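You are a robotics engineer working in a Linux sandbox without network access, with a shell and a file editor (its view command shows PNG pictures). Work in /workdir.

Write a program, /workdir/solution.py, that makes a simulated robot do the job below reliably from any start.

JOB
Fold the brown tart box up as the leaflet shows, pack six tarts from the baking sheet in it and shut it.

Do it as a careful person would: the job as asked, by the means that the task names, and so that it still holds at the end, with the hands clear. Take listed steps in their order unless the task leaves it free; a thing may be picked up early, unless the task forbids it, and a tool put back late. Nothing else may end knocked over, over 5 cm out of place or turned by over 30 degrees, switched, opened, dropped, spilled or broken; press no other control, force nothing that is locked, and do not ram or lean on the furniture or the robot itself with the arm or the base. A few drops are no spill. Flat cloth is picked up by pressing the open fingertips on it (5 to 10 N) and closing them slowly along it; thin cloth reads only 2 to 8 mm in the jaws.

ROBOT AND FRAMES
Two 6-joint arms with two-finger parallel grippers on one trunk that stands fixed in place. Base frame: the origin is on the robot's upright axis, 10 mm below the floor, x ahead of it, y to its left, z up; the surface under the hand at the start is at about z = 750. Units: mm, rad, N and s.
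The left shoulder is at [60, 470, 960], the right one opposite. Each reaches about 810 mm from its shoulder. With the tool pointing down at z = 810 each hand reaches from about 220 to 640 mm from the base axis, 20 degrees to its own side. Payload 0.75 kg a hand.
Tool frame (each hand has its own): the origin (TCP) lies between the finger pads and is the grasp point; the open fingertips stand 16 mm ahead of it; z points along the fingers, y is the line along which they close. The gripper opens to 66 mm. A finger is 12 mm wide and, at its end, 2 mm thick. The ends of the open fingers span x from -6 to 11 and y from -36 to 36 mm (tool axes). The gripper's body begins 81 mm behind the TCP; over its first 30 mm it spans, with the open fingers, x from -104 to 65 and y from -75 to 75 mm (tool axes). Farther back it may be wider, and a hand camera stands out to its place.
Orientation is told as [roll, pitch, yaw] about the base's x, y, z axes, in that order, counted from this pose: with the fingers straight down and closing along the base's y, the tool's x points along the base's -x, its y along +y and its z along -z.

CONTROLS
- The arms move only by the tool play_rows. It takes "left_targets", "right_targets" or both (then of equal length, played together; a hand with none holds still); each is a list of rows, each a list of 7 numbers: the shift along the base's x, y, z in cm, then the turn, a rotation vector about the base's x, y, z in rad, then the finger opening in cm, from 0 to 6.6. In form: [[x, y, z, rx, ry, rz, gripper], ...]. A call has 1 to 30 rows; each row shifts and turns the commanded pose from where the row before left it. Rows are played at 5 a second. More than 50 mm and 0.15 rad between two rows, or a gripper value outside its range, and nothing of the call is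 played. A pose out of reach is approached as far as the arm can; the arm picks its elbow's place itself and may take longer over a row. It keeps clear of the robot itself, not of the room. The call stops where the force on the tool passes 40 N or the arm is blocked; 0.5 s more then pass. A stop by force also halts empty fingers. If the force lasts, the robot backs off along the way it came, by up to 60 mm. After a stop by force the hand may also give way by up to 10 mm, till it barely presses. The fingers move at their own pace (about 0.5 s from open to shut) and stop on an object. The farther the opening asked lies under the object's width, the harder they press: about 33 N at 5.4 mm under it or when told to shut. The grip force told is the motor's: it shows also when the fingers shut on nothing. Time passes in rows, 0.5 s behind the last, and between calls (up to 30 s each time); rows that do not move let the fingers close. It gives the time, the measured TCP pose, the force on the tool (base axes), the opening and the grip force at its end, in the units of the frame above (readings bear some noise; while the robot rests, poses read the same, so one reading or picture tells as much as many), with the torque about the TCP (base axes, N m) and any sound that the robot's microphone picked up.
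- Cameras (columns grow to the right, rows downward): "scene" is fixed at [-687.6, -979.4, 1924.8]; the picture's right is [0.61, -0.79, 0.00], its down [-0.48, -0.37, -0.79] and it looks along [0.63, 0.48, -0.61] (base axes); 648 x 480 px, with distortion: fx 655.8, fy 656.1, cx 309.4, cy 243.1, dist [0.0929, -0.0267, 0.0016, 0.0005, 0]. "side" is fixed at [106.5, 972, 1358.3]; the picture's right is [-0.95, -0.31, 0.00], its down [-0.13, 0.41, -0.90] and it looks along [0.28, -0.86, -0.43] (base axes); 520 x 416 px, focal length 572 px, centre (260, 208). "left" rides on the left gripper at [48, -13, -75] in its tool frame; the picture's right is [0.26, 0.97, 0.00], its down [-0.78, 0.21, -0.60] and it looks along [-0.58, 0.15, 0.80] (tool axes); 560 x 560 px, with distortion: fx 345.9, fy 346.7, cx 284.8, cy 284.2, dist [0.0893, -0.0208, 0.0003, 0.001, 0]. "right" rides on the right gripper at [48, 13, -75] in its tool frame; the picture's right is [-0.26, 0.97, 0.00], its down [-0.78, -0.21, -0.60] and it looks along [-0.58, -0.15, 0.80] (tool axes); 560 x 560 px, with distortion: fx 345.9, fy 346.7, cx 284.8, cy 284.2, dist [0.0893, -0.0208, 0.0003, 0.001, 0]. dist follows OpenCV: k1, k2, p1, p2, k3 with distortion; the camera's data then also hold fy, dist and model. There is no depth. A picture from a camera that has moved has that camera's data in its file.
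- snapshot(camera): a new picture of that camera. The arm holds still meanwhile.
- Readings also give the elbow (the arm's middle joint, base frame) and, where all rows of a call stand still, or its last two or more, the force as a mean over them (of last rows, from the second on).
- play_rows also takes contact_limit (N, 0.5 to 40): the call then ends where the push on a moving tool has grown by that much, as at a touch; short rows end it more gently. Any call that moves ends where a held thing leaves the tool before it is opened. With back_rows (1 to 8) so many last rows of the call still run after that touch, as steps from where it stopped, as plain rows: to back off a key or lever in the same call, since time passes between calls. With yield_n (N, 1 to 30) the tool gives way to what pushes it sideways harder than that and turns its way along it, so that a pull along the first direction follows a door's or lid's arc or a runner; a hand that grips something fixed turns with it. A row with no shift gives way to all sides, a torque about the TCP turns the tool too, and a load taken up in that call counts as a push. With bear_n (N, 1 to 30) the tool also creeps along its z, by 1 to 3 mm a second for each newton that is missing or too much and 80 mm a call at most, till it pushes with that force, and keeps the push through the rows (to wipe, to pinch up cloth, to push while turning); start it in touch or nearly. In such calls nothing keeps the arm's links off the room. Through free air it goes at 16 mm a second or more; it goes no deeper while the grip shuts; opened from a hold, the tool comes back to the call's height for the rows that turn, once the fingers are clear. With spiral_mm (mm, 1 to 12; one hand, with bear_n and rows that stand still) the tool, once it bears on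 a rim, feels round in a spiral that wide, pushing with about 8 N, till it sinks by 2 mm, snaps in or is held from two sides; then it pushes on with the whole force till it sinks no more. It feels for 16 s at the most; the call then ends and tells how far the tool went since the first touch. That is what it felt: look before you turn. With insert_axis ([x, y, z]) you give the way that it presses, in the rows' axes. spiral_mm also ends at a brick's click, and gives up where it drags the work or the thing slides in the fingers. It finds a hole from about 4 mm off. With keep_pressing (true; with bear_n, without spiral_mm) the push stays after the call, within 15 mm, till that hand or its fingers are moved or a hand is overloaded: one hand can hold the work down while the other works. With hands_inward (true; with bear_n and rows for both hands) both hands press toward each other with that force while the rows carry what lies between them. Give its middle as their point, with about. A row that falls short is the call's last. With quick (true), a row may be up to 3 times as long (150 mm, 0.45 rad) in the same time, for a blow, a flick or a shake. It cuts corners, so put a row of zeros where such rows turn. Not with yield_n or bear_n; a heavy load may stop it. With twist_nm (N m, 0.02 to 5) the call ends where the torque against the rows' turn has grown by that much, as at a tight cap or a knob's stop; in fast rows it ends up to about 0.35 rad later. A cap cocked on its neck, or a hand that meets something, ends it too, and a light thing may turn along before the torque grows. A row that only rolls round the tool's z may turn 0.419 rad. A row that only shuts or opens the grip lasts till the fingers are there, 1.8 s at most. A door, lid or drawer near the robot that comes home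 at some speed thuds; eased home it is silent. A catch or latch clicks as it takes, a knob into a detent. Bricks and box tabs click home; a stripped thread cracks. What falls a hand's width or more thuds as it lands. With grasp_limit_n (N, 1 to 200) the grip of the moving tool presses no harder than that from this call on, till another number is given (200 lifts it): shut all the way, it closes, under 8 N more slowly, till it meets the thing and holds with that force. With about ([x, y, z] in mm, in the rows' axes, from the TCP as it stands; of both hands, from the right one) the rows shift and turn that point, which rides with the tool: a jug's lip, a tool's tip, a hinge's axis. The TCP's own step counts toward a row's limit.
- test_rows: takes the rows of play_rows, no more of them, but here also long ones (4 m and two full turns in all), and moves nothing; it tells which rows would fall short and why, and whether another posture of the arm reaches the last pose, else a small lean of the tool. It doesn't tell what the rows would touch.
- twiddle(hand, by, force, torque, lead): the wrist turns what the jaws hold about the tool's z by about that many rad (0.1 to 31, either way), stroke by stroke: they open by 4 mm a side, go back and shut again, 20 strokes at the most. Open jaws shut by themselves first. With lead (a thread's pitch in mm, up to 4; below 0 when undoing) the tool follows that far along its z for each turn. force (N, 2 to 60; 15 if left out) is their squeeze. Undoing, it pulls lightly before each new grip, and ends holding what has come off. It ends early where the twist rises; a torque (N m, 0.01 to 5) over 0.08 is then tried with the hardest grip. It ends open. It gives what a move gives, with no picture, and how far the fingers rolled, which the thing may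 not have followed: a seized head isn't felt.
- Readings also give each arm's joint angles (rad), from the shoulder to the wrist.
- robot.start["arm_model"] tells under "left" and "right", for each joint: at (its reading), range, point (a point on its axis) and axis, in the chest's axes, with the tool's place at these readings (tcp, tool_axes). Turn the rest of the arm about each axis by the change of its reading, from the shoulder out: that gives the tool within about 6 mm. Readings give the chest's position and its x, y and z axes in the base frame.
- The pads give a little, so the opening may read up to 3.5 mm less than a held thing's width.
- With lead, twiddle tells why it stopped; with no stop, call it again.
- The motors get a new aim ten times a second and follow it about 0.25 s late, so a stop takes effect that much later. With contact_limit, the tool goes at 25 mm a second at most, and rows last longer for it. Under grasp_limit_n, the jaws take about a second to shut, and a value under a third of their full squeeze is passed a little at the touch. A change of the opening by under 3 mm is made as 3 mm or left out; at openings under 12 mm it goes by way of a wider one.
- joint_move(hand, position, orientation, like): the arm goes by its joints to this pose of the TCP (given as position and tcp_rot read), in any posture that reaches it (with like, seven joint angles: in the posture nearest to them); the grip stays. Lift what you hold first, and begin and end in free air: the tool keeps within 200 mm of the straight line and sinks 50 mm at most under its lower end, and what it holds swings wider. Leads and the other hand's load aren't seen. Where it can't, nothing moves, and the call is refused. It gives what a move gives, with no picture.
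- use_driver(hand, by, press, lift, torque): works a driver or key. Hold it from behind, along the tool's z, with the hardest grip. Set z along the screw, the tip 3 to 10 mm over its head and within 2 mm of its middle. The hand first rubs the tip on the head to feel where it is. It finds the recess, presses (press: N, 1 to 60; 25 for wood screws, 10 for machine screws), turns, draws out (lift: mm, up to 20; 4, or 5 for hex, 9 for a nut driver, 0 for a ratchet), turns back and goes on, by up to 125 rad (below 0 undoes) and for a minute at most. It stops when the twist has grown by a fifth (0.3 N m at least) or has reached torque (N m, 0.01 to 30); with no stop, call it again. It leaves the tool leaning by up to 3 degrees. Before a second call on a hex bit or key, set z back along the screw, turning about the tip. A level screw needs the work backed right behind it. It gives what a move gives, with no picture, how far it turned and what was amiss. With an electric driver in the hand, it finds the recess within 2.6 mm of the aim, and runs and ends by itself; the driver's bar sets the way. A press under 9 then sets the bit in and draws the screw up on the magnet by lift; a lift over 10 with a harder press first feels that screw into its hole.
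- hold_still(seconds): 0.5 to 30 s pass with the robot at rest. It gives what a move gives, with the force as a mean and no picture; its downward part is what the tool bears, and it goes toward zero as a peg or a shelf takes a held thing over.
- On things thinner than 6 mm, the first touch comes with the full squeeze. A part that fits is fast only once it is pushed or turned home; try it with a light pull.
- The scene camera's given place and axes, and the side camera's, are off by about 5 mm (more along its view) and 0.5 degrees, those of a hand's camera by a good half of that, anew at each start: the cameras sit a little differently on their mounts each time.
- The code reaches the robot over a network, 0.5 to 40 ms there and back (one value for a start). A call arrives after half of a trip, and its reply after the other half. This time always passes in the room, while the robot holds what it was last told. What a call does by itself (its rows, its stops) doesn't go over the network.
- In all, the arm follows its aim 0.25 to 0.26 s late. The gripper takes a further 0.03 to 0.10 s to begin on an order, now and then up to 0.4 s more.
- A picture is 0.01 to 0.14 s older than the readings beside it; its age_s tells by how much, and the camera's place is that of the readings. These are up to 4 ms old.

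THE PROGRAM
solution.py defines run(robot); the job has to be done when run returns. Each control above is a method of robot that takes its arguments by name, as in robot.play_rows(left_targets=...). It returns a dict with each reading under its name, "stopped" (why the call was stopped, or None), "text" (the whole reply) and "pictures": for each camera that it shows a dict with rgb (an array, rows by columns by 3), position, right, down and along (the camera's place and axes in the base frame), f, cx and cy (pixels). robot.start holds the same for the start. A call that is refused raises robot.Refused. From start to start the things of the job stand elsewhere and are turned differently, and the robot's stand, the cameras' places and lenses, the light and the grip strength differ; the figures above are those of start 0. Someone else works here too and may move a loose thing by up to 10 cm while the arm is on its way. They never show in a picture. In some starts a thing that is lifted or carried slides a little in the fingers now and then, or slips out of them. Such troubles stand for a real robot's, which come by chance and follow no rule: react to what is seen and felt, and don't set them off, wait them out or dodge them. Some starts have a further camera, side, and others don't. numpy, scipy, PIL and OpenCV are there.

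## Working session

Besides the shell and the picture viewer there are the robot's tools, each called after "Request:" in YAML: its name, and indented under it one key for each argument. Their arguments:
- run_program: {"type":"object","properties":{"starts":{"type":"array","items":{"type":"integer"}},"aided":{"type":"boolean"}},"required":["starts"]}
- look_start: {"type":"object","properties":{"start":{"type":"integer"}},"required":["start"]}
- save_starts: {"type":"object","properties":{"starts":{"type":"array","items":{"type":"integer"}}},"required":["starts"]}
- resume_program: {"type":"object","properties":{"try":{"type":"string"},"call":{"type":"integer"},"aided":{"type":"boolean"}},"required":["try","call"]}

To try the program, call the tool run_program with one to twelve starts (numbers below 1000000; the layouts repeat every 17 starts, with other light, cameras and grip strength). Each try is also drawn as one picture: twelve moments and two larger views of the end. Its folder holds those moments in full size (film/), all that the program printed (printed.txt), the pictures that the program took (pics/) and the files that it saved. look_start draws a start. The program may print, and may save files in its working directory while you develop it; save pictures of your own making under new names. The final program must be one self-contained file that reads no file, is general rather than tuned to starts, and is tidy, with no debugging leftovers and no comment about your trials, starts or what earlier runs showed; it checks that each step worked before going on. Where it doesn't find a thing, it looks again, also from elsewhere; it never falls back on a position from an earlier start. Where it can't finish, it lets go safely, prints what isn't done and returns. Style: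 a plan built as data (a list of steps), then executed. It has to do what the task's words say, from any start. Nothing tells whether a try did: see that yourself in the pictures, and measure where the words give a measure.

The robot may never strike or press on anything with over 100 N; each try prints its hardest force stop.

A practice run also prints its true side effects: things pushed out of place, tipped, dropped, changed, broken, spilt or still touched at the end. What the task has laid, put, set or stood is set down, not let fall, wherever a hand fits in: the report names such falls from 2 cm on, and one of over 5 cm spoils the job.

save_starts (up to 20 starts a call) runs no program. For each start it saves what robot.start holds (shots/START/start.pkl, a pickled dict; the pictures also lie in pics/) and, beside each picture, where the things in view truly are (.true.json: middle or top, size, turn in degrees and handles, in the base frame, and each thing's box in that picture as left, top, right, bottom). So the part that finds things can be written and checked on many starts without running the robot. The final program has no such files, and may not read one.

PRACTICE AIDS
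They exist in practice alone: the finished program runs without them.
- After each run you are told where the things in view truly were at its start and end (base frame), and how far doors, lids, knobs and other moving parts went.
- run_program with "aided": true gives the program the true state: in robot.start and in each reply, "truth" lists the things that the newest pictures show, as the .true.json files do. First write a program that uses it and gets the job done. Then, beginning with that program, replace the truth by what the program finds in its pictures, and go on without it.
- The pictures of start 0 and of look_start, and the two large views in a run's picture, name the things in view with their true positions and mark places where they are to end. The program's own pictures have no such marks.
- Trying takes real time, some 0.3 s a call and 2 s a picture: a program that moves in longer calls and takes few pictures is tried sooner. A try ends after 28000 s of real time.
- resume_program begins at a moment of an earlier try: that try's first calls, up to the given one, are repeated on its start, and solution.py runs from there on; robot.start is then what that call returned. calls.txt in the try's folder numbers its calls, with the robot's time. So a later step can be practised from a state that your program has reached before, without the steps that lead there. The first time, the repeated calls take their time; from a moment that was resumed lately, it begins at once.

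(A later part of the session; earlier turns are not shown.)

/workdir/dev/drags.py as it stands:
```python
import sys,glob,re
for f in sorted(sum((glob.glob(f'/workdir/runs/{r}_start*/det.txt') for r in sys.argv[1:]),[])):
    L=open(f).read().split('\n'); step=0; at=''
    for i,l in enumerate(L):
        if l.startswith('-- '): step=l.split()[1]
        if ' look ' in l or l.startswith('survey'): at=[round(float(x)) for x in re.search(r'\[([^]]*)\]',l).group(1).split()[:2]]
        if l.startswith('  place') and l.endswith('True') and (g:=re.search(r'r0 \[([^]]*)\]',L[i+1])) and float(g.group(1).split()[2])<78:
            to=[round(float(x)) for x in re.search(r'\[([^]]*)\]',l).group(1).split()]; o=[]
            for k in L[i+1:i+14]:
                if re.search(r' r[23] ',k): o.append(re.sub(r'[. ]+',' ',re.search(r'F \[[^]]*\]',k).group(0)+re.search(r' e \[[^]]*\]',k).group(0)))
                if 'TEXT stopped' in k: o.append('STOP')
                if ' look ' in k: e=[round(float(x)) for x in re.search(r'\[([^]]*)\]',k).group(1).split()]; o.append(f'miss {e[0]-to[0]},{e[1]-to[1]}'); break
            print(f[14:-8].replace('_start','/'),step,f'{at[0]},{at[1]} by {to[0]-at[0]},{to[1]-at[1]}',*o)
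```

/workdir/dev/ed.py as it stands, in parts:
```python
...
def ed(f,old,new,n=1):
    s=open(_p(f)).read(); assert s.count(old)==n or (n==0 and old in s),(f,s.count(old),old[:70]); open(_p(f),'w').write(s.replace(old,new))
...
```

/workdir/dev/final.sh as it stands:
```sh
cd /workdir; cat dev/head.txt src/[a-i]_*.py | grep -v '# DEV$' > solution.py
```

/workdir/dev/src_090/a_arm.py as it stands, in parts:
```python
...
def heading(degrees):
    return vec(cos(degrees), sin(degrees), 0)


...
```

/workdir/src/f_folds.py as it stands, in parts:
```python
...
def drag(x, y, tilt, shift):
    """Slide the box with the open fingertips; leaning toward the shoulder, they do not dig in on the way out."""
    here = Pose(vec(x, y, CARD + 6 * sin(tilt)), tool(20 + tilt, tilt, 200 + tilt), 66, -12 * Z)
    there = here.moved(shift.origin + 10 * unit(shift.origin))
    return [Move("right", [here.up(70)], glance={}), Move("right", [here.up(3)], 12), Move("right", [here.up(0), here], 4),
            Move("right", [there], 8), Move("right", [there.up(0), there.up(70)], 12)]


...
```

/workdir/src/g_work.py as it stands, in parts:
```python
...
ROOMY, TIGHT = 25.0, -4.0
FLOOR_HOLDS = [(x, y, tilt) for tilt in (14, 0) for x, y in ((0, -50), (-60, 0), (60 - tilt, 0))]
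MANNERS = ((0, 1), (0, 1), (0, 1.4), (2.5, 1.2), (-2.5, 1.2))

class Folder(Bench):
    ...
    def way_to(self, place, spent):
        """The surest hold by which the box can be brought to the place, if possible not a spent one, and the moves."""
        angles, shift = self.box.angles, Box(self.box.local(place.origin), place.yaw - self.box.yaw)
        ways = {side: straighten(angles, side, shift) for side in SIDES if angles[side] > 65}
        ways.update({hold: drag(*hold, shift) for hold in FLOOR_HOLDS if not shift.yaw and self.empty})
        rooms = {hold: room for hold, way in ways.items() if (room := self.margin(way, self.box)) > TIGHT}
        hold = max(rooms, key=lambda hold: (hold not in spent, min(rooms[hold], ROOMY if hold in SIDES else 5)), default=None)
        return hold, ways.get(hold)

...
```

Request:
run_program:
  starts: [77,500008,31,57]
  aided: true

```text
start 77: the program ran to its end; ended at 323 s after 182 calls; force stops 0; side effects: none; picture: runs/093_start77/film.png
truly, at the start (base frame, mm): brown tart box middle [338.0, -264.0, 744.0], turned -152.0 degrees; tart middle [428.0, 162.0, 757.0], turned -171.0 degrees; brown tart box inside top [339.0, -266.0, 746.0], turned -152.0 degrees; tart middle [325.0, 196.0, 757.0], turned 152.0 degrees; tart middle [397.0, 229.0, 757.0], turned 115.0 degrees; tart middle [356.0, 129.0, 757.0], turned -134.0 degrees; tart middle [459.0, 95.0, 757.0], turned -97.0 degrees; tart middle [386.0, 61.0, 757.0], turned -60.0 degrees; brown tart box front wall middle [289.0, -169.0, 744.0], turned to -0.0 degrees (shut 90.0, open 0.0); brown tart box wall top middle [275.0, -144.0, 744.0], turned to -0.0 degrees (shut 90.0, open 0.0); brown tart box inner wall middle [262.0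, -119.0, 744.0], turned to -0.0 degrees (shut 90.0, open 0.0); brown tart box left front ear middle [405.0, -108.0, 744.0], turned to -0.0 degrees (shut 90.0, open 0.0); brown tart box left side middle [455.0, -203.0, 744.0], turned to 0.0 degrees (shut 90.0, open 0.0); brown tart box right front ear middle [172.0, -230.0, 744.0], turned to -0.0 degrees (shut 90.0, open 0.0); brown tart box right side middle [221.0, -326.0, 744.0], turned to 0.0 degrees (shut 90.0, open 0.0); brown tart box back wall middle [388.0, -359.0, 744.0], turned to -0.0 degrees (shut 90.0, open 0.0)
truly, at the end (base frame, mm): brown tart box middle [399.0, -311.0, 744.0], turned -158.0 degrees; tart middle [428.0, 162.0, 757.0], turned -171.0 degrees; brown tart box inside top [400.0, -313.0, 746.0], turned -158.0 degrees; tart middle [325.0, 196.0, 757.0], turned 152.0 degrees; tart middle [397.0, 229.0, 757.0], turned 115.0 degrees; tart middle [356.0, 129.0, 757.0], turned -134.0 degrees; tart middle [459.0, 95.0, 757.0], turned -97.0 degrees; tart middle [386.0, 61.0, 757.0], turned -60.0 degrees; brown tart box inner wall middle [337.0, -159.0, 744.0], turned to 0.0 degrees (shut 90.0, open 0.0); brown tart box wall top middle [347.0, -185.0, 744.0], turned to 0.0 degrees (shut 90.0, open 0.0); brown tart box front wall middle [358.0, -212.0, 744.0], turned to -0.0 degrees (shut 90.0, open 0.0); brown tart box right front ear middle [236.0, -262.0, 744.0], turned to -0.0 degrees (shut 90.0, open 0.0); brown tart box right side middle [277.0, -361.0, 744.0], turned to 0.1 degrees (shut 90.0, open 0.0); brown tart box left front ear middle [480.0, -161.0, 744.0], turned to 0.0 degrees (shut 90.0, open 0.0); brown tart box left side middle [521.0, -261.0, 744.0], turned to 0.1 degrees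 (shut 90.0, open 0.0); baking sheet middle [392.0, 145.0, 748.0], turned -155.0 degrees
truly, parts that move: brown tart box front wall turns from 90 (shut) to 0 (open) degrees: -0 at the start, -0 to 0.1 on the way, -0 at the end; brown tart box wall top turns from 90 (shut) to 0 (open) degrees: -0 at the start, -0 to -0 on the way, 0 at the end; brown tart box inner wall turns from 90 (shut) to 0 (open) degrees: -0 at the start, -0 to -0 on the way, 0 at the end; brown tart box left front ear turns from 90 (shut) to 0 (open) degrees: -0 at the start, -0 to -0 on the way, 0 at the end; brown tart box left side turns from 90 (shut) to 0 (open) degrees: 0 at the start, 0 to 0.1 on the way, 0.1 at the end; brown tart box right front ear turns from 90 (shut) to 0 (open) degrees: -0 at the start, -0 to -0 on the way, -0 at the end; brown tart box right side turns from 90 (shut) to 0 (open) degrees: 0 at the start, 0 to 0.1 on the way, 0.1 at the end; brown tart box back wall turns from 90 (shut) to 0 (open) degrees: -0 at the start, -0 to -0 on the way, 0 at the end
[ 335. -264.] (270, -260) (0, -50, 14) True [6. 1.] 2
skip 400 -200
[ 276. -259.] (280, -330) (46, 0, 14) True [-0.  5.] 1
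[ 280. -325.] (330, -290) (46, 0, 14) True [2. 5.] -2
skip 300 -120
skip 400 -160
[ 332. -285.] (250, -200) (0, -50, 14) True [ 15. -12.] 1
[ 265. -212.] (280, -180) (0, -50, 14) True [4. 1.] 0
[ 284. -179.] (340, -330) (0, -50, 14) True [-0. 33.] -7
[ 340. -297.] (400, -320) (0, -50, 14) True [-3.  9.] -1

start 500008: the program ran to its end; ended at 319 s after 183 calls; force stops 0; side effects: none; picture: runs/093_start500008/film.png
truly, at the start (base frame, mm): brown tart box middle [330.0, -244.0, 735.0], turned 155.0 degrees; tart middle [431.0, 163.0, 749.0], turned 138.0 degrees; brown tart box inside top [330.0, -245.0, 737.0], turned 155.0 degrees; tart middle [353.0, 201.0, 749.0], turned 175.0 degrees; tart middle [398.0, 93.0, 749.0], turned -148.0 degrees; tart middle [319.0, 131.0, 749.0], turned -111.0 degrees; tart middle [465.0, 233.0, 749.0], turned 64.0 degrees; tart middle [386.0, 271.0, 749.0], turned 101.0 degrees; brown tart box wall top middle [387.0, -120.0, 735.0], turned to -0.0 degrees (shut 90.0, open 0.0); brown tart box front wall middle [375.0, -146.0, 735.0], turned to -0.0 degrees (shut 90.0, open 0.0); brown tart box inner wall middle [399.0, -94.0, 735.0], turned to -0.0 degrees (shut 90.0, open 0.0); brown tart box right front ear middle [255.0, -91.0, 735.0], turned to -0.0 degrees (shut 90.0, open 0.0); brown tart box right side middle [210.0, -189.0, 735.0], turned to 0.0 degrees (shut 90.0, open 0.0); baking sheet middle [392.0, 182.0, 739.0], turned 154.0 degrees; brown tart box left front ear middle [495.0, -201.0, 735.0], turned to -0.0 degrees (shut 90.0, open 0.0); brown tart box left side middle [451.0, -299.0, 735.0], turned to 0.0 degrees (shut 90.0, open 0.0)
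truly, at the end (base frame, mm): brown tart box middle [319.0, -300.0, 735.0], turned 151.0 degrees; tart middle [431.0, 163.0, 749.0], turned 138.0 degrees; brown tart box inside top [319.0, -302.0, 737.0], turned 151.0 degrees; tart middle [353.0, 201.0, 749.0], turned 175.0 degrees; tart middle [398.0, 93.0, 749.0], turned -148.0 degrees; tart middle [319.0, 131.0, 749.0], turned -111.0 degrees; tart middle [465.0, 233.0, 749.0], turned 64.0 degrees; tart middle [386.0, 271.0, 749.0], turned 101.0 degrees; brown tart box front wall middle [372.0, -207.0, 735.0], turned to 0.0 degrees (shut 90.0, open 0.0); brown tart box wall top middle [386.0, -181.0, 735.0], turned to 0.0 degrees (shut 90.0, open 0.0); brown tart box inner wall middle [400.0, -157.0, 735.0], turned to 0.0 degrees (shut 90.0, open 0.0); brown tart box right front ear middle [257.0, -142.0, 735.0], turned to 0.0 degrees (shut 90.0, open 0.0); brown tart box right side middle [204.0, -235.0, 735.0], turned to 0.0 degrees (shut 90.0, open 0.0); brown tart box left front ear middle [487.0, -271.0, 735.0], turned to 0.0 degrees (shut 90.0, open 0.0); brown tart box left side middle [435.0, -365.0, 735.0], turned to 0.0 degrees (shut 90.0, open 0.0); brown tart box back wall middle [267.0, -394.0, 735.0], turned to -0.0 degrees (shut 90.0, open 0.0)
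truly, parts that move: brown tart box wall top turns from 90 (shut) to 0 (open) degrees: -0 at the start, -0 to -0 on the way, 0 at the end; brown tart box front wall turns from 90 (shut) to 0 (open) degrees: -0 at the start, -0 to -0 on the way, 0 at the end; brown tart box inner wall turns from 90 (shut) to 0 (open) degrees: -0 at the start, -0 to -0 on the way, 0 at the end; brown tart box right front ear turns from 90 (shut) to 0 (open) degrees: -0 at the start, -0 to -0 on the way, 0 at the end; brown tart box right side turns from 90 (shut) to 0 (open) degrees: 0 at the start, 0 to 0 on the way, 0 at the end; brown tart box left front ear turns from 90 (shut) to 0 (open) degrees: -0 at the start, -0 to -0 on the way, 0 at the end; brown tart box left side turns from 90 (shut) to 0 (open) degrees: 0 at the start, 0 to 0 on the way, 0 at the end; brown tart box back wall turns from 90 (shut) to 0 (open) degrees: -0 at the start, -0 to -0 on the way, -0 at the end
[ 341. -241.] (270, -260) (46, 0, 14) True [6. 1.] 1
skip 400 -200
[ 276. -259.] (280, -330) (46, 0, 14) True [ 6. 11.] -3
[ 286. -319.] (330, -290) (46, 0, 14) True [6. 1.] -1
[ 336. -289.] (300, -120) (0, -50, 14) True [ 12. -38.] 3
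skip 400 -160
[ 312. -158.] (250, -200) (46, 0, 14) True [9. 8.] -3
[ 259. -192.] (280, -180) (0, -50, 14) True [ 1. -1.] -1
[ 281. -181.] (340, -330) (-60, 0, 14) True [-8. 33.] -2
skip 400 -320

start 31: the program ran to its end; ended at 389 s after 223 calls; force stops 0; side effects: none; picture: runs/093_start31/film.png
truly, at the start (base frame, mm): brown tart box middle [276.0, -85.0, 744.0], turned 166.0 degrees; tart middle [488.0, 234.0, 758.0], turned -17.0 degrees; brown tart box inside top [276.0, -87.0, 746.0], turned 166.0 degrees; tart middle [372.0, 255.0, 758.0], turned 20.0 degrees; tart middle [423.0, 186.0, 758.0], turned -54.0 degrees; tart middle [322.0, 324.0, 758.0], turned 94.0 degrees; tart middle [438.0, 303.0, 758.0], turned 57.0 degrees; tart middle [387.0, 372.0, 758.0], turned 131.0 degrees; brown tart box front wall middle [302.0, 19.0, 744.0], turned to -0.0 degrees (shut 90.0, open 0.0); brown tart box wall top middle [309.0, 47.0, 744.0], turned to -0.0 degrees (shut 90.0, open 0.0); brown tart box inner wall middle [316.0, 74.0, 744.0], turned to -0.0 degrees (shut 90.0, open 0.0); brown tart box left front ear middle [431.0, -13.0, 744.0], turned to -0.0 degrees (shut 90.0, open 0.0); brown tart box left side middle [405.0, -117.0, 744.0], turned to 0.0 degrees (shut 90.0, open 0.0); baking sheet middle [405.0, 279.0, 748.0], turned 36.0 degrees; brown tart box back wall middle [250.0, -189.0, 744.0], turned to -0.0 degrees (shut 90.0, open 0.0); brown tart box left back ear middle [379.0, -221.0, 744.0], turned to 0.0 degrees (shut 90.0, open 0.0)
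truly, at the end (base frame, mm): brown tart box middle [398.0, -312.0, 744.0], turned 152.0 degrees; tart middle [488.0, 234.0, 758.0], turned -17.0 degrees; brown tart box inside top [397.0, -314.0, 746.0], turned 152.0 degrees; tart middle [372.0, 255.0, 758.0], turned 20.0 degrees; tart middle [423.0, 186.0, 758.0], turned -54.0 degrees; tart middle [322.0, 324.0, 758.0], turned 94.0 degrees; tart middle [438.0, 303.0, 758.0], turned 57.0 degrees; tart middle [387.0, 372.0, 758.0], turned 131.0 degrees; brown tart box right front ear middle [332.0, -155.0, 744.0], turned to 0.0 degrees (shut 90.0, open 0.0); brown tart box wall top middle [462.0, -192.0, 744.0], turned to -0.0 degrees (shut 90.0, open 0.0); brown tart box front wall middle [448.0, -218.0, 744.0], turned to 0.0 degrees (shut 90.0, open 0.0); brown tart box inner wall middle [475.0, -167.0, 744.0], turned to -0.0 degrees (shut 90.0, open 0.0); brown tart box right side middle [281.0, -249.0, 744.0], turned to 0.1 degrees (shut 90.0, open 0.0); brown tart box left front ear middle [565.0, -280.0, 744.0], turned to 0.0 degrees (shut 90.0, open 0.0); baking sheet middle [405.0, 279.0, 748.0], turned 36.0 degrees; tart box leaflet middle [691.0, -110.0, 875.0], turned -90.0 degrees
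truly, parts that move: brown tart box front wall turns from 90 (shut) to 0 (open) degrees: -0 at the start, -0 to 0.2 on the way, 0 at the end; brown tart box wall top turns from 90 (shut) to 0 (open) degrees: -0 at the start, -0 to -0 on the way, -0 at the end; brown tart box inner wall turns from 90 (shut) to 0 (open) degrees: -0 at the start, -0 to -0 on the way, -0 at the end; brown tart box left front ear turns from 90 (shut) to 0 (open) degrees: -0 at the start, -0 to -0 on the way, 0 at the end; brown tart box left side turns from 90 (shut) to 0 (open) degrees: 0 at the start, 0 to 0 on the way, 0 at the end; brown tart box back wall turns from 90 (shut) to 0 (open) degrees: -0 at the start, -0 to -0 on the way, -0 at the end; brown tart box left back ear turns from 90 (shut) to 0 (open) degrees: 0 at the start, 0 to 0.3 on the way, 0.3 at the end; brown tart box lid turns from 90 (shut) to 0 (open) degrees: -0 at the start, -0 to -0 on the way, 0 at the end
[278. -84.] (270, -260) (46, 0, 14) True [ 6. 42.] -7
[ 276. -218.] (400, -200) (0, -50, 14) True [-9.  4.] -4
[ 391. -196.] (280, -330) (46, 0, 14) True [22. 27.] -3
[ 302. -303.] (330, -290) (46, 0, 14) True [5. 1.] -1
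[ 335. -289.] (300, -120) (0, -50, 14) True [ 13. -29.] 2
[ 313. -149.] (400, -160) (0, -50, 14) True [-5.  9.] -2
[ 395. -151.] (250, -200) (46, 0, 14) True [19.  6.] 2
[ 269. -194.] (280, -180) (0, -50, 14) True [3. 3.] 0
[ 283. -177.] (340, -330) (-60, 0, 14) True [-8. 30.] 0
[ 332. -300.] (400, -320) (0, -50, 14) True [ 0. 10.] -1

start 57: the program ran to its end; ended at 299 s after 168 calls; force stops 0; side effects: none; picture: runs/093_start57/film.png
truly, at the start (base frame, mm): brown tart box middle [261.0, -219.0, 747.0], turned -179.0 degrees; tart middle [373.0, 194.0, 760.0], turned -57.0 degrees; brown tart box inside top [261.0, -221.0, 749.0], turned -179.0 degrees; tart middle [422.0, 251.0, 760.0], turned 17.0 degrees; tart middle [391.0, 80.0, 760.0], turned -94.0 degrees; tart middle [488.0, 194.0, 760.0], turned 54.0 degrees; tart middle [324.0, 137.0, 760.0], turned -131.0 degrees; tart middle [440.0, 137.0, 760.0], turned -20.0 degrees; brown tart box left front ear middle [392.0, -110.0, 747.0], turned to -0.0 degrees (shut 90.0, open 0.0); brown tart box front wall middle [260.0, -112.0, 747.0], turned to -0.0 degrees (shut 90.0, open 0.0); brown tart box wall top middle [259.0, -83.0, 747.0], turned to -0.0 degrees (shut 90.0, open 0.0); brown tart box inner wall middle [259.0, -55.0, 747.0], turned to -0.0 degrees (shut 90.0, open 0.0); brown tart box left side middle [393.0, -217.0, 747.0], turned to 0.0 degrees (shut 90.0, open 0.0); baking sheet middle [406.0, 166.0, 751.0], turned -41.0 degrees; brown tart box left back ear middle [395.0, -324.0, 747.0], turned to 0.0 degrees (shut 90.0, open 0.0); brown tart box back wall middle [263.0, -327.0, 747.0], turned to -0.0 degrees (shut 90.0, open 0.0)
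truly, at the end (base frame, mm): brown tart box middle [323.0, -287.0, 747.0], turned 175.0 degrees; tart middle [373.0, 194.0, 760.0], turned -57.0 degrees; brown tart box inside top [323.0, -289.0, 749.0], turned 175.0 degrees; tart middle [422.0, 251.0, 760.0], turned 17.0 degrees; tart middle [391.0, 80.0, 760.0], turned -94.0 degrees; tart middle [488.0, 194.0, 760.0], turned 54.0 degrees; tart middle [324.0, 137.0, 760.0], turned -131.0 degrees; tart middle [440.0, 137.0, 760.0], turned -20.0 degrees; brown tart box front wall middle [331.0, -180.0, 747.0], turned to -0.0 degrees (shut 90.0, open 0.0); brown tart box wall top middle [334.0, -151.0, 747.0], turned to 0.0 degrees (shut 90.0, open 0.0); brown tart box inner wall middle [336.0, -123.0, 747.0], turned to 0.0 degrees (shut 90.0, open 0.0); brown tart box left front ear middle [463.0, -190.0, 747.0], turned to 0.0 degrees (shut 90.0, open 0.0); brown tart box right front ear middle [200.0, -170.0, 747.0], turned to 0.0 degrees (shut 90.0, open 0.0); brown tart box left side middle [455.0, -298.0, 747.0], turned to 0.1 degrees (shut 90.0, open 0.0); brown tart box right side middle [191.0, -277.0, 747.0], turned to 0.1 degrees (shut 90.0, open 0.0); brown tart box back wall middle [314.0, -394.0, 747.0], turned to -0.0 degrees (shut 90.0, open 0.0)
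truly, parts that move: brown tart box left front ear turns from 90 (shut) to 0 (open) degrees: -0 at the start, -0 to -0 on the way, 0 at the end; brown tart box front wall turns from 90 (shut) to 0 (open) degrees: -0 at the start, -0 to 0.1 on the way, -0 at the end; brown tart box wall top turns from 90 (shut) to 0 (open) degrees: -0 at the start, -0 to -0 on the way, 0 at the end; brown tart box inner wall turns from 90 (shut) to 0 (open) degrees: -0 at the start, -0 to -0 on the way, 0 at the end; brown tart box left side turns from 90 (shut) to 0 (open) degrees: 0 at the start, 0 to 0.1 on the way, 0.1 at the end; brown tart box left back ear turns from 90 (shut) to 0 (open) degrees: 0 at the start, 0 to 0.1 on the way, 0.1 at the end; brown tart box back wall turns from 90 (shut) to 0 (open) degrees: -0 at the start, -0 to -0 on the way, -0 at the end; brown tart box lid turns from 90 (shut) to 0 (open) degrees: 0 at the start, 0 to 0 on the way, 0 at the end
[ 265. -220.] (270, -260) (46, 0, 14) True [-1.  5.] -1
skip 400 -200
[ 269. -255.] (280, -330) (46, 0, 14) True [ 0. 15.] -3
[ 280. -315.] (330, -290) (46, 0, 14) True [3. 1.] 0
skip 300 -120
skip 400 -160
[ 333. -289.] (250, -200) (0, -50, 14) True [ 24. -27.] 2
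[ 274. -227.] (280, -180) (0, -50, 14) True [ 4. -6.] 0
[ 284. -186.] (340, -330) (0, -50, 14) True [-13.  43.] -3
skip 400 -320
```

```bash
cd /workdir/dev; python3 drags.py 093 | cut -c1-140
```

```text
093/31 0 278,-84 by -8,-176 F [ 0 -1 19 ] e [-2 -4 -1 ] F [ 2 8 11 ] e [-4 4 -1 ] miss 6,42
093/31 0 276,-218 by 124,18 F [ 1 1 20 ] e [-2 -3 -1 ] F [-9 -8 14 ] e [-6 -0 -1 ] miss -9,4
093/31 0 391,-196 by -111,-134 F [-0 0 17 ] e [ 1 -2 -1 ] F [4 9 9 ] e [ 1 4 -1 ] miss 22,27
093/31 0 302,-303 by 28,13 F [-3 -3 20 ] e [-1 -1 -1 ] F [ -7 -10 16 ] e [-3 -4 -1 ] miss 5,1
093/31 0 335,-289 by -35,169 F [ 0 -1 17 ] e [-1 -2 -1 ] F [ 4 -10 18 ] e [18 -6 -1 ] miss 13,-29
093/31 0 313,-149 by 87,-11 F [ 0 2 17 ] e [ 2 -3 -1 ] F [-9 -8 16 ] e [-12 3 -1 ] miss -5,9
093/31 0 395,-151 by -145,-49 F [-3 -5 16 ] e [ 2 -1 -1 ] F [ 6 8 12 ] e [12 4 -1 ] miss 19,6
093/31 0 269,-194 by 11,14 F [-1 -2 21 ] e [ 2 -3 -1 ] F [ -3 -15 23 ] e [ 0 -8 -1 ] miss 3,3
093/31 0 283,-177 by 57,-153 F [ 0 0 23 ] e [ 3 -2 -1 ] F [-5 6 13 ] e [-5 6 -1 ] miss -8,30
093/31 0 332,-300 by 68,-20 F [-1 -3 27 ] e [-2 -2 -1 ] F [-13 -5 20 ] e [-10 4 -1 ] miss 0,10
093/500008 0 341,-241 by -71,-19 F [-2 -3 16 ] e [-0 -0 -1 ] F [7 7 8 ] e [ 7 3 -1 ] miss 6,1
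093/500008 0 276,-259 by 4,-71 F [-1 -3 16 ] e [-1 -3 -1 ] F [ 0 9 11 ] e [-2 8 -1 ] miss 6,11
093/500008 0 286,-319 by 44,29 F [-2 -3 15 ] e [-1 -2 -1 ] F [ -6 -10 15 ] e [-0 -4 -1 ] miss 6,1
093/500008 0 336,-289 by -36,169 F [-0 -1 12 ] e [ 1 -0 -1 ] F [-0 -8 8 ] e [ 9 -1 -2 ] miss 12,-38
093/500008 0 312,-158 by -62,-42 F [-1 -4 14 ] e [ 0 -3 -1 ] F [5 7 5 ] e [ 5 2 -1 ] miss 9,8
093/500008 0 259,-192 by 21,12 F [-1 0 9 ] e [-1 -1 -2 ] F [-4 -8 9 ] e [ 0 -1 -1 ] miss 1,-1
093/500008 0 281,-181 by 59,-149 F [-1 3 13 ] e [ 0 -1 -2 ] F [-0 8 5 ] e [-3 1 -1 ] miss -8,33
093/57 0 265,-220 by 5,-40 F [ 3 3 18 ] e [-1 -1 -2 ] F [6 7 9 ] e [-2 5 -1 ] miss -1,5
093/57 0 269,-255 by 11,-75 F [ 4 3 14 ] e [-1 -1 -2 ] F [ 4 7 10 ] e [-0 7 -2 ] miss 0,15
093/57 0 280,-315 by 50,25 F [-1 1 16 ] e [-0 0 -2 ] F [-12 -7 22 ] e [-6 -5 -2 ] miss 3,1
093/57 0 333,-289 by -83,89 F [ 2 1 10 ] e [-1 -1 -2 ] F [ 2 -7 12 ] e [ 7 -7 -1 ] miss 24,-27
093/57 0 274,-227 by 6,47 F [ 0 0 16 ] e [-2 -0 -2 ] F [ -5 -14 24 ] e [ 1 -13 -1 ] miss 4,-6
093/57 0 284,-186 by 56,-144 F [-0 -0 17 ] e [-2 -0 -2 ] F [-3 3 6 ] e [-4 4 -2 ] miss -13,43
093/77 0 335,-264 by -65,4 F [-0 -2 23 ] e [ 1 -1 1 ] F [ 9 -3 11 ] e [10 -5 2 ] miss 6,1
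093/77 0 276,-259 by 4,-71 F [-1 -1 22 ] e [ 2 -1 1 ] F [ 6 6 12 ] e [ 6 10 1 ] miss 0,5
093/77 0 280,-325 by 50,35 F [-4 -0 23 ] e [ 0 -0 1 ] F [-14 -0 23 ] e [-6 -2 1 ] miss 2,5
093/77 0 332,-285 by -82,85 F [ 1 0 24 ] e [ 2 -0 1 ] F [ -2 -11 23 ] e [ 7 -17 2 ] miss 15,-12
093/77 0 265,-212 by 15,32 F [-1 -2 21 ] e [ 1 -1 1 ] F [-15 -8 28 ] e [-5 -9 1 ] miss 4,1
093/77 0 284,-179 by 56,-151 F [-2 -1 22 ] e [ 1 -1 2 ] F [ 5 6 16 ] e [ 8 14 1 ] miss 0,33
093/77 0 340,-297 by 60,-23 F [ 1 -1 18 ] e [ 3 -0 1 ] F [-11 7 21 ] e [-0 15 1 ] miss -3,9
```

```bash
cd /workdir/dev; python3 - <<'EOF'
from ed import *
ed('g','''FLOOR_HOLDS = [(x, y, tilt) for tilt in (14, 0) for x, y in ((0, -50), (-60, 0), (60 - tilt, 0))]
''','')
ed('g','''        ways.update({hold: drag(*hold, shift) for hold in FLOOR_HOLDS if not shift.yaw and self.empty})
''','''        if self.empty and not shift.yaw:
            tilts = (14, 0) if shift.origin @ heading(34) > 0 else (0,)
            ways.update({(x, y, tilt): drag(x, y, tilt, shift) for tilt in tilts for x, y in ((0, -55), (-60, 0), (60 - tilt, 0))})
''')
EOF
sh final.sh; python3 lint.py; sh mk.sh r2.py; sed -n 88,142p ../src/g_work.py
```

```text
unused top ['run']
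unused defs ['run']
unused attrs set()
fold_ear unused {'angles'} undefined set()
straighten unused {'angles'} undefined set()
1839 lines; longest 139 []
                    return least
        return least

    def way_to(self, place, spent):
        """The surest hold by which the box can be brought to the place, if possible not a spent one, and the moves."""
        angles, shift = self.box.angles, Box(self.box.local(place.origin), place.yaw - self.box.yaw)
        ways = {side: straighten(angles, side, shift) for side in SIDES if angles[side] > 65}
        if self.empty and not shift.yaw:
            tilts = (14, 0) if shift.origin @ heading(34) > 0 else (0,)
            ways.update({(x, y, tilt): drag(x, y, tilt, shift) for tilt in tilts for x, y in ((0, -55), (-60, 0), (60 - tilt, 0))})
        rooms = {hold: room for hold, way in ways.items() if (room := self.margin(way, self.box)) > TIGHT}
        hold = max(rooms, key=lambda hold: (hold not in spent, min(rooms[hold], ROOMY if hold in SIDES else 5)), default=None)
        return hold, ways.get(hold)

    def better_place(self, moves, outline, present):
        """The best place for these moves that the box can be brought to, if that is better than where it is."""
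        best, best_place = present + 3, self.box
        passable = min(self.footing(self.box, outline), 0) - 1
        xs, ys, yaws = range(240, 501, 20), range(-420, 61, 30), range(-30, 31, 10)
        for _ in range(2):
            yaws = [self.box.yaw, *yaws] if max(self.box.angles[name] for name in SIDES) > 65 else [self.box.yaw]
            places = [Box(vec(x, y, self.room.level), yaw) for x, y, yaw in itertools.product(xs, ys, yaws)]
            for cost, place in sorted(((self.bother(place), place) for place in places), key=lambda pair: pair[0]):
                score = self.footing(place, outline) - cost
                if score > best and (score := min(score, self.margin(moves, place, best + cost) - cost)) > best:
                    between = [Box(self.box.origin + t * (place.origin - self.box.origin),
                                   self.box.yaw + t * (place.yaw - self.box.yaw)) for t in np.arange(0.1, 1, 0.2)]
                    if min(self.footing(box, outline) for box in between) > passable and self.way_to(place, ())[0]:
                        best, best_place = score, place
            xs, ys, yaws = vec(*best_place.origin[:2], best_place.yaw)[:, None] + np.outer((8, 12, 4), (-1, 0, 1))
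        dbg('  place', round(present), '->', round(best), best_place.origin[:2], round(best_place.yaw), best_place is not self.box); self.aimed_at = best_place  # DEV
        return best_place

    def bother(self, place):
        return 0.1 * abs(place.yaw) + 0.01 * np.linalg.norm(place.origin - self.box.origin)

    def prepare(self, recipe, creases=()):
        """Bring the box where the recipe's moves can be done, and give these moves."""
        spent = []
        for wanted in (8, 2, 2, TIGHT, TIGHT, -np.inf):
            moves, outline = recipe(self.box.angles), Box(np.zeros(3), 0, self.box.angles).cloud()
            room = self.margin(moves, self.box)
            present = min(room, self.footing(self.box, outline))
            if present >= wanted or (place := self.better_place(moves, outline, present - self.bother(self.box))) is self.box:
                break
            hold, way = self.way_to(place, spent)
            dbg('  by', hold)  # DEV
            if not self.perform(way):
                spent.append(hold)
            self.box = replace(place, angles=self.box.angles)
            self.look({name: self.box.angles[name] for name in creases})
        if room < TIGHT:
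            raise Failed("there is no room for the hands")
        return moves
```

```bash
cd /workdir; tail -3 solution.py; grep -c "def way_to" solution.py
```

```text
Packer.report_tarts=_rt
WORKER=Packer
def run(robot): dev_run(robot)
1
```

Request:
run_program:
  starts: [500006,500008,500012,127,144,121,123,125,126,124,129,132]
  aided: true

```text
start 500006: the program ran to its end; ended at 2625 s after 1573 calls; force stops 1, the hardest at 41 N; side effects: none; picture: runs/094_start500006/film.png
truly, at the start (base frame, mm): brown tart box middle [328.0, -305.0, 740.0], turned 156.0 degrees; tart middle [569.0, 31.0, 754.0], turned -89.0 degrees; brown tart box inside top [328.0, -306.0, 741.0], turned 156.0 degrees; tart middle [503.0, -11.0, 754.0], turned -52.0 degrees; tart middle [421.0, 117.0, 754.0], turned 160.0 degrees; tart middle [528.0, 95.0, 754.0], turned -163.0 degrees; tart middle [462.0, 53.0, 754.0], turned -126.0 degrees; tart middle [487.0, 159.0, 754.0], turned 123.0 degrees; brown tart box front wall middle [371.0, -206.0, 740.0], turned to -0.0 degrees (shut 90.0, open 0.0); brown tart box wall top middle [383.0, -180.0, 740.0], turned to -0.0 degrees (shut 90.0, open 0.0); brown tart box inner wall middle [394.0, -154.0, 740.0], turned to -0.0 degrees (shut 90.0, open 0.0); brown tart box right front ear middle [250.0, -153.0, 740.0], turned to -0.0 degrees (shut 90.0, open 0.0); brown tart box left front ear middle [492.0, -259.0, 740.0], turned to -0.0 degrees (shut 90.0, open 0.0); brown tart box right side middle [207.0, -252.0, 740.0], turned to 0.0 degrees (shut 90.0, open 0.0); brown tart box left side middle [449.0, -357.0, 740.0], turned to 0.0 degrees (shut 90.0, open 0.0); brown tart box back wall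 middle [285.0, -403.0, 740.0], turned to -0.0 degrees (shut 90.0, open 0.0)
truly, at the end (base frame, mm): brown tart box middle [322.0, -55.0, 740.0], turned 174.0 degrees; tart middle [378.0, -97.0, 752.0], turned 122.0 degrees; brown tart box inside top [322.0, -57.0, 741.0], turned 174.0 degrees; tart middle [257.0, -84.0, 752.0], turned 132.0 degrees; tart middle [320.0, -92.0, 752.0], turned -154.0 degrees; tart middle [384.0, -40.0, 752.0], turned -140.0 degrees; tart middle [267.0, -21.0, 752.0], turned 149.0 degrees; tart middle [327.0, -24.0, 752.0], turned 28.0 degrees; tart box leaflet middle [644.0, -345.0, 871.0], turned -93.0 degrees; brown tart box left back ear middle [391.0, -141.0, 765.0], turned to 90.6 degrees (shut 90.0, open 0.0); brown tart box back wall middle [313.0, -137.0, 765.0], turned to 88.3 degrees (shut 90.0, open 0.0); brown tart box left lid wing middle [423.0, -70.0, 768.0], turned to 90.6 degrees (shut 90.0, open 0.0); brown tart box left side middle [428.0, -67.0, 765.0], turned to 89.6 degrees (shut 90.0, open 0.0); brown tart box lid middle [321.0, -61.0, 787.0], turned to 94.1 degrees (shut 90.0, open 0.0); brown tart box left front ear middle [408.0, 14.0, 766.0], turned to 89.6 degrees (shut 90.0, open 0.0); brown tart box wall top middle [331.0, 23.0, 791.0], turned to 79.9 degrees (shut 90.0, open 0.0)
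truly, parts that move: brown tart box front wall turns from 90 (shut) to 0 (open) degrees: -0 at the start, -0.8 to 90.6 on the way, 89.5 at the end; brown tart box wall top turns from 90 (shut) to 0 (open) degrees: -0 at the start, -0.3 to 80.1 on the way, 79.9 at the end; brown tart box inner wall turns from 90 (shut) to 0 (open) degrees: -0 at the start, -0 to 140.2 on the way, 99.2 at the end; brown tart box right front ear turns from 90 (shut) to 0 (open) degrees: -0 at the start, -44.9 to 146.5 on the way, 89.6 at the end; brown tart box left front ear turns from 90 (shut) to 0 (open) degrees: -0 at the start, -15 to 132.5 on the way, 89.6 at the end; brown tart box right side turns from 90 (shut) to 0 (open) degrees: 0 at the start, 0 to 151 on the way, 89.6 at the end; brown tart box left side turns from 90 (shut) to 0 (open) degrees: 0 at the start, 0 to 141.8 on the way, 89.6 at the end; brown tart box back wall turns from 90 (shut) to 0 (open) degrees: -0 at the start, -0.5 to 90.4 on the way, 88.3 at the end

start 500008: the program ran to its end; ended at 2698 s after 1711 calls; force stops 3, the hardest at 40 N; side effects: none; picture: runs/094_start500008/film.png
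truly, at the start (base frame, mm): brown tart box middle [330.0, -244.0, 735.0], turned 155.0 degrees; tart middle [431.0, 163.0, 749.0], turned 138.0 degrees; brown tart box inside top [330.0, -245.0, 737.0], turned 155.0 degrees; tart middle [353.0, 201.0, 749.0], turned 175.0 degrees; tart middle [398.0, 93.0, 749.0], turned -148.0 degrees; tart middle [319.0, 131.0, 749.0], turned -111.0 degrees; tart middle [465.0, 233.0, 749.0], turned 64.0 degrees; tart middle [386.0, 271.0, 749.0], turned 101.0 degrees; brown tart box wall top middle [387.0, -120.0, 735.0], turned to -0.0 degrees (shut 90.0, open 0.0); brown tart box front wall middle [375.0, -146.0, 735.0], turned to -0.0 degrees (shut 90.0, open 0.0); brown tart box inner wall middle [399.0, -94.0, 735.0], turned to -0.0 degrees (shut 90.0, open 0.0); brown tart box right front ear middle [255.0, -91.0, 735.0], turned to -0.0 degrees (shut 90.0, open 0.0); brown tart box right side middle [210.0, -189.0, 735.0], turned to 0.0 degrees (shut 90.0, open 0.0); baking sheet middle [392.0, 182.0, 739.0], turned 154.0 degrees; brown tart box left front ear middle [495.0, -201.0, 735.0], turned to -0.0 degrees (shut 90.0, open 0.0); brown tart box left side middle [451.0, -299.0, 735.0], turned to 0.0 degrees (shut 90.0, open 0.0)
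truly, at the end (base frame, mm): brown tart box middle [323.0, -63.0, 735.0], turned -180.0 degrees; tart middle [384.0, -101.0, 748.0], turned -140.0 degrees; brown tart box inside top [323.0, -65.0, 737.0], turned -180.0 degrees; tart middle [265.0, -100.0, 748.0], turned 106.0 degrees; tart middle [326.0, -101.0, 748.0], turned 131.0 degrees; tart middle [381.0, -37.0, 748.0], turned 138.0 degrees; tart middle [264.0, -37.0, 748.0], turned 65.0 degrees; tart middle [322.0, -37.0, 748.0], turned -137.0 degrees; tart box leaflet middle [622.0, -281.0, 866.0], turned -91.0 degrees; brown tart box left back ear middle [401.0, -141.0, 761.0], turned to 89.6 degrees (shut 90.0, open 0.0); brown tart box back wall middle [323.0, -146.0, 761.0], turned to 87.7 degrees (shut 90.0, open 0.0); baking sheet middle [392.0, 182.0, 739.0], turned 154.0 degrees; brown tart box left lid wing middle [426.0, -67.0, 763.0], turned to 88.0 degrees (shut 90.0, open 0.0); brown tart box left side middle [430.0, -63.0, 761.0], turned to 89.6 degrees (shut 90.0, open 0.0); brown tart box lid middle [323.0, -70.0, 783.0], turned to 94.8 degrees (shut 90.0, open 0.0); brown tart box left front ear middle [400.0, 16.0, 761.0], turned to 89.6 degrees (shut 90.0, open 0.0)
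truly, parts that move: brown tart box wall top turns from 90 (shut) to 0 (open) degrees: -0 at the start, -0.3 to 79.8 on the way, 79.3 at the end; brown tart box front wall turns from 90 (shut) to 0 (open) degrees: -0 at the start, -0.5 to 90.6 on the way, 89.5 at the end; brown tart box inner wall turns from 90 (shut) to 0 (open) degrees: -0 at the start, -0 to 149.8 on the way, 99.7 at the end; brown tart box right front ear turns from 90 (shut) to 0 (open) degrees: -0 at the start, -27.9 to 141.2 on the way, 89.6 at the end; brown tart box right side turns from 90 (shut) to 0 (open) degrees: 0 at the start, 0 to 146.9 on the way, 90.7 at the end; brown tart box left front ear turns from 90 (shut) to 0 (open) degrees: -0 at the start, -13.7 to 134.5 on the way, 89.6 at the end; brown tart box left side turns from 90 (shut) to 0 (open) degrees: 0 at the start, 0 to 141.2 on the way, 89.6 at the end; brown tart box back wall turns from 90 (shut) to 0 (open) degrees: -0 at the start, -0.4 to 90.5 on the way, 87.7 at the end

start 500012: the program ran to its end; ended at 2527 s after 1558 calls; force stops 0; side effects: none; picture: runs/094_start500012/film.png
truly, at the start (base frame, mm): brown tart box middle [441.0, -288.0, 742.0], turned -169.0 degrees; tart middle [383.0, 31.0, 755.0], turned 153.0 degrees; brown tart box inside top [441.0, -290.0, 743.0], turned -169.0 degrees; tart middle [462.0, 38.0, 755.0], turned 79.0 degrees; tart middle [535.0, 128.0, 755.0], turned 42.0 degrees; tart middle [376.0, 115.0, 755.0], turned -170.0 degrees; tart middle [542.0, 45.0, 755.0], turned 5.0 degrees; tart middle [455.0, 122.0, 755.0], turned 116.0 degrees; brown tart box right front ear middle [290.0, -208.0, 742.0], turned to -0.0 degrees (shut 90.0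, open 0.0); brown tart box inner wall middle [409.0, -127.0, 742.0], turned to -0.0 degrees (shut 90.0, open 0.0); brown tart box wall top middle [414.0, -155.0, 742.0], turned to -0.0 degrees (shut 90.0, open 0.0); brown tart box front wall middle [420.0, -183.0, 742.0], turned to -0.0 degrees (shut 90.0, open 0.0); baking sheet middle [459.0, 80.0, 746.0], turned 95.0 degrees; brown tart box right side middle [311.0, -314.0, 742.0], turned to 0.0 degrees (shut 90.0, open 0.0); brown tart box left front ear middle [550.0, -157.0, 742.0], turned to -0.0 degrees (shut 90.0, open 0.0); brown tart box left side middle [570.0, -263.0, 742.0], turned to 0.0 degrees (shut 90.0, open 0.0)
truly, at the end (base frame, mm): brown tart box middle [354.0, -118.0, 742.0], turned 176.0 degrees; tart middle [414.0, -163.0, 754.0], turned 169.0 degrees; brown tart box inside top [354.0, -120.0, 743.0], turned 176.0 degrees; tart middle [290.0, -153.0, 754.0], turned -22.0 degrees; tart middle [354.0, -154.0, 754.0], turned 152.0 degrees; tart middle [414.0, -101.0, 754.0], turned 45.0 degrees; tart middle [293.0, -90.0, 754.0], turned -49.0 degrees; tart middle [354.0, -92.0, 754.0], turned -174.0 degrees; brown tart box left back ear middle [426.0, -202.0, 768.0], turned to 89.5 degrees (shut 90.0, open 0.0); tart box leaflet middle [758.0, -393.0, 873.0], turned -89.0 degrees; brown tart box back wall middle [348.0, -200.0, 768.0], turned to 88.8 degrees (shut 90.0, open 0.0); brown tart box left lid wing middle [456.0, -130.0, 770.0], turned to 90.5 degrees (shut 90.0, open 0.0); brown tart box left side middle [461.0, -126.0, 768.0], turned to 89.6 degrees (shut 90.0, open 0.0); brown tart box lid middle [354.0, -124.0, 790.0], turned to 93.7 degrees (shut 90.0, open 0.0); brown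 tart box right back ear middle [270.0, -189.0, 768.0], turned to 91.3 degrees (shut 90.0, open 0.0); brown tart box left front ear middle [438.0, -46.0, 768.0], turned to 89.6 degrees (shut 90.0, open 0.0)
truly, parts that move: brown tart box right front ear turns from 90 (shut) to 0 (open) degrees: -0 at the start, -20.9 to 147.9 on the way, 89.6 at the end; brown tart box inner wall turns from 90 (shut) to 0 (open) degrees: -0 at the start, -0 to 145.5 on the way, 99 at the end; brown tart box wall top turns from 90 (shut) to 0 (open) degrees: -0 at the start, -0.5 to 80.6 on the way, 80.1 at the end; brown tart box front wall turns from 90 (shut) to 0 (open) degrees: -0 at the start, -0.1 to 90.7 on the way, 89.5 at the end; brown tart box right side turns from 90 (shut) to 0 (open) degrees: 0 at the start, 0 to 143.9 on the way, 89.6 at the end; brown tart box left front ear turns from 90 (shut) to 0 (open) degrees: -0 at the start, -36.9 to 138.2 on the way, 89.6 at the end; brown tart box left side turns from 90 (shut) to 0 (open) degrees: 0 at the start, 0 to 148.9 on the way, 89.6 at the end; brown tart box right back ear turns from 90 (shut) to 0 (open) degrees: 0 at the start, -20.9 to 162.8 on the way, 91.3 at the end

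start 127: the program ran to its end; ended at 2558 s after 1551 calls; force stops 0; side effects: none; picture: runs/094_start127/film.png
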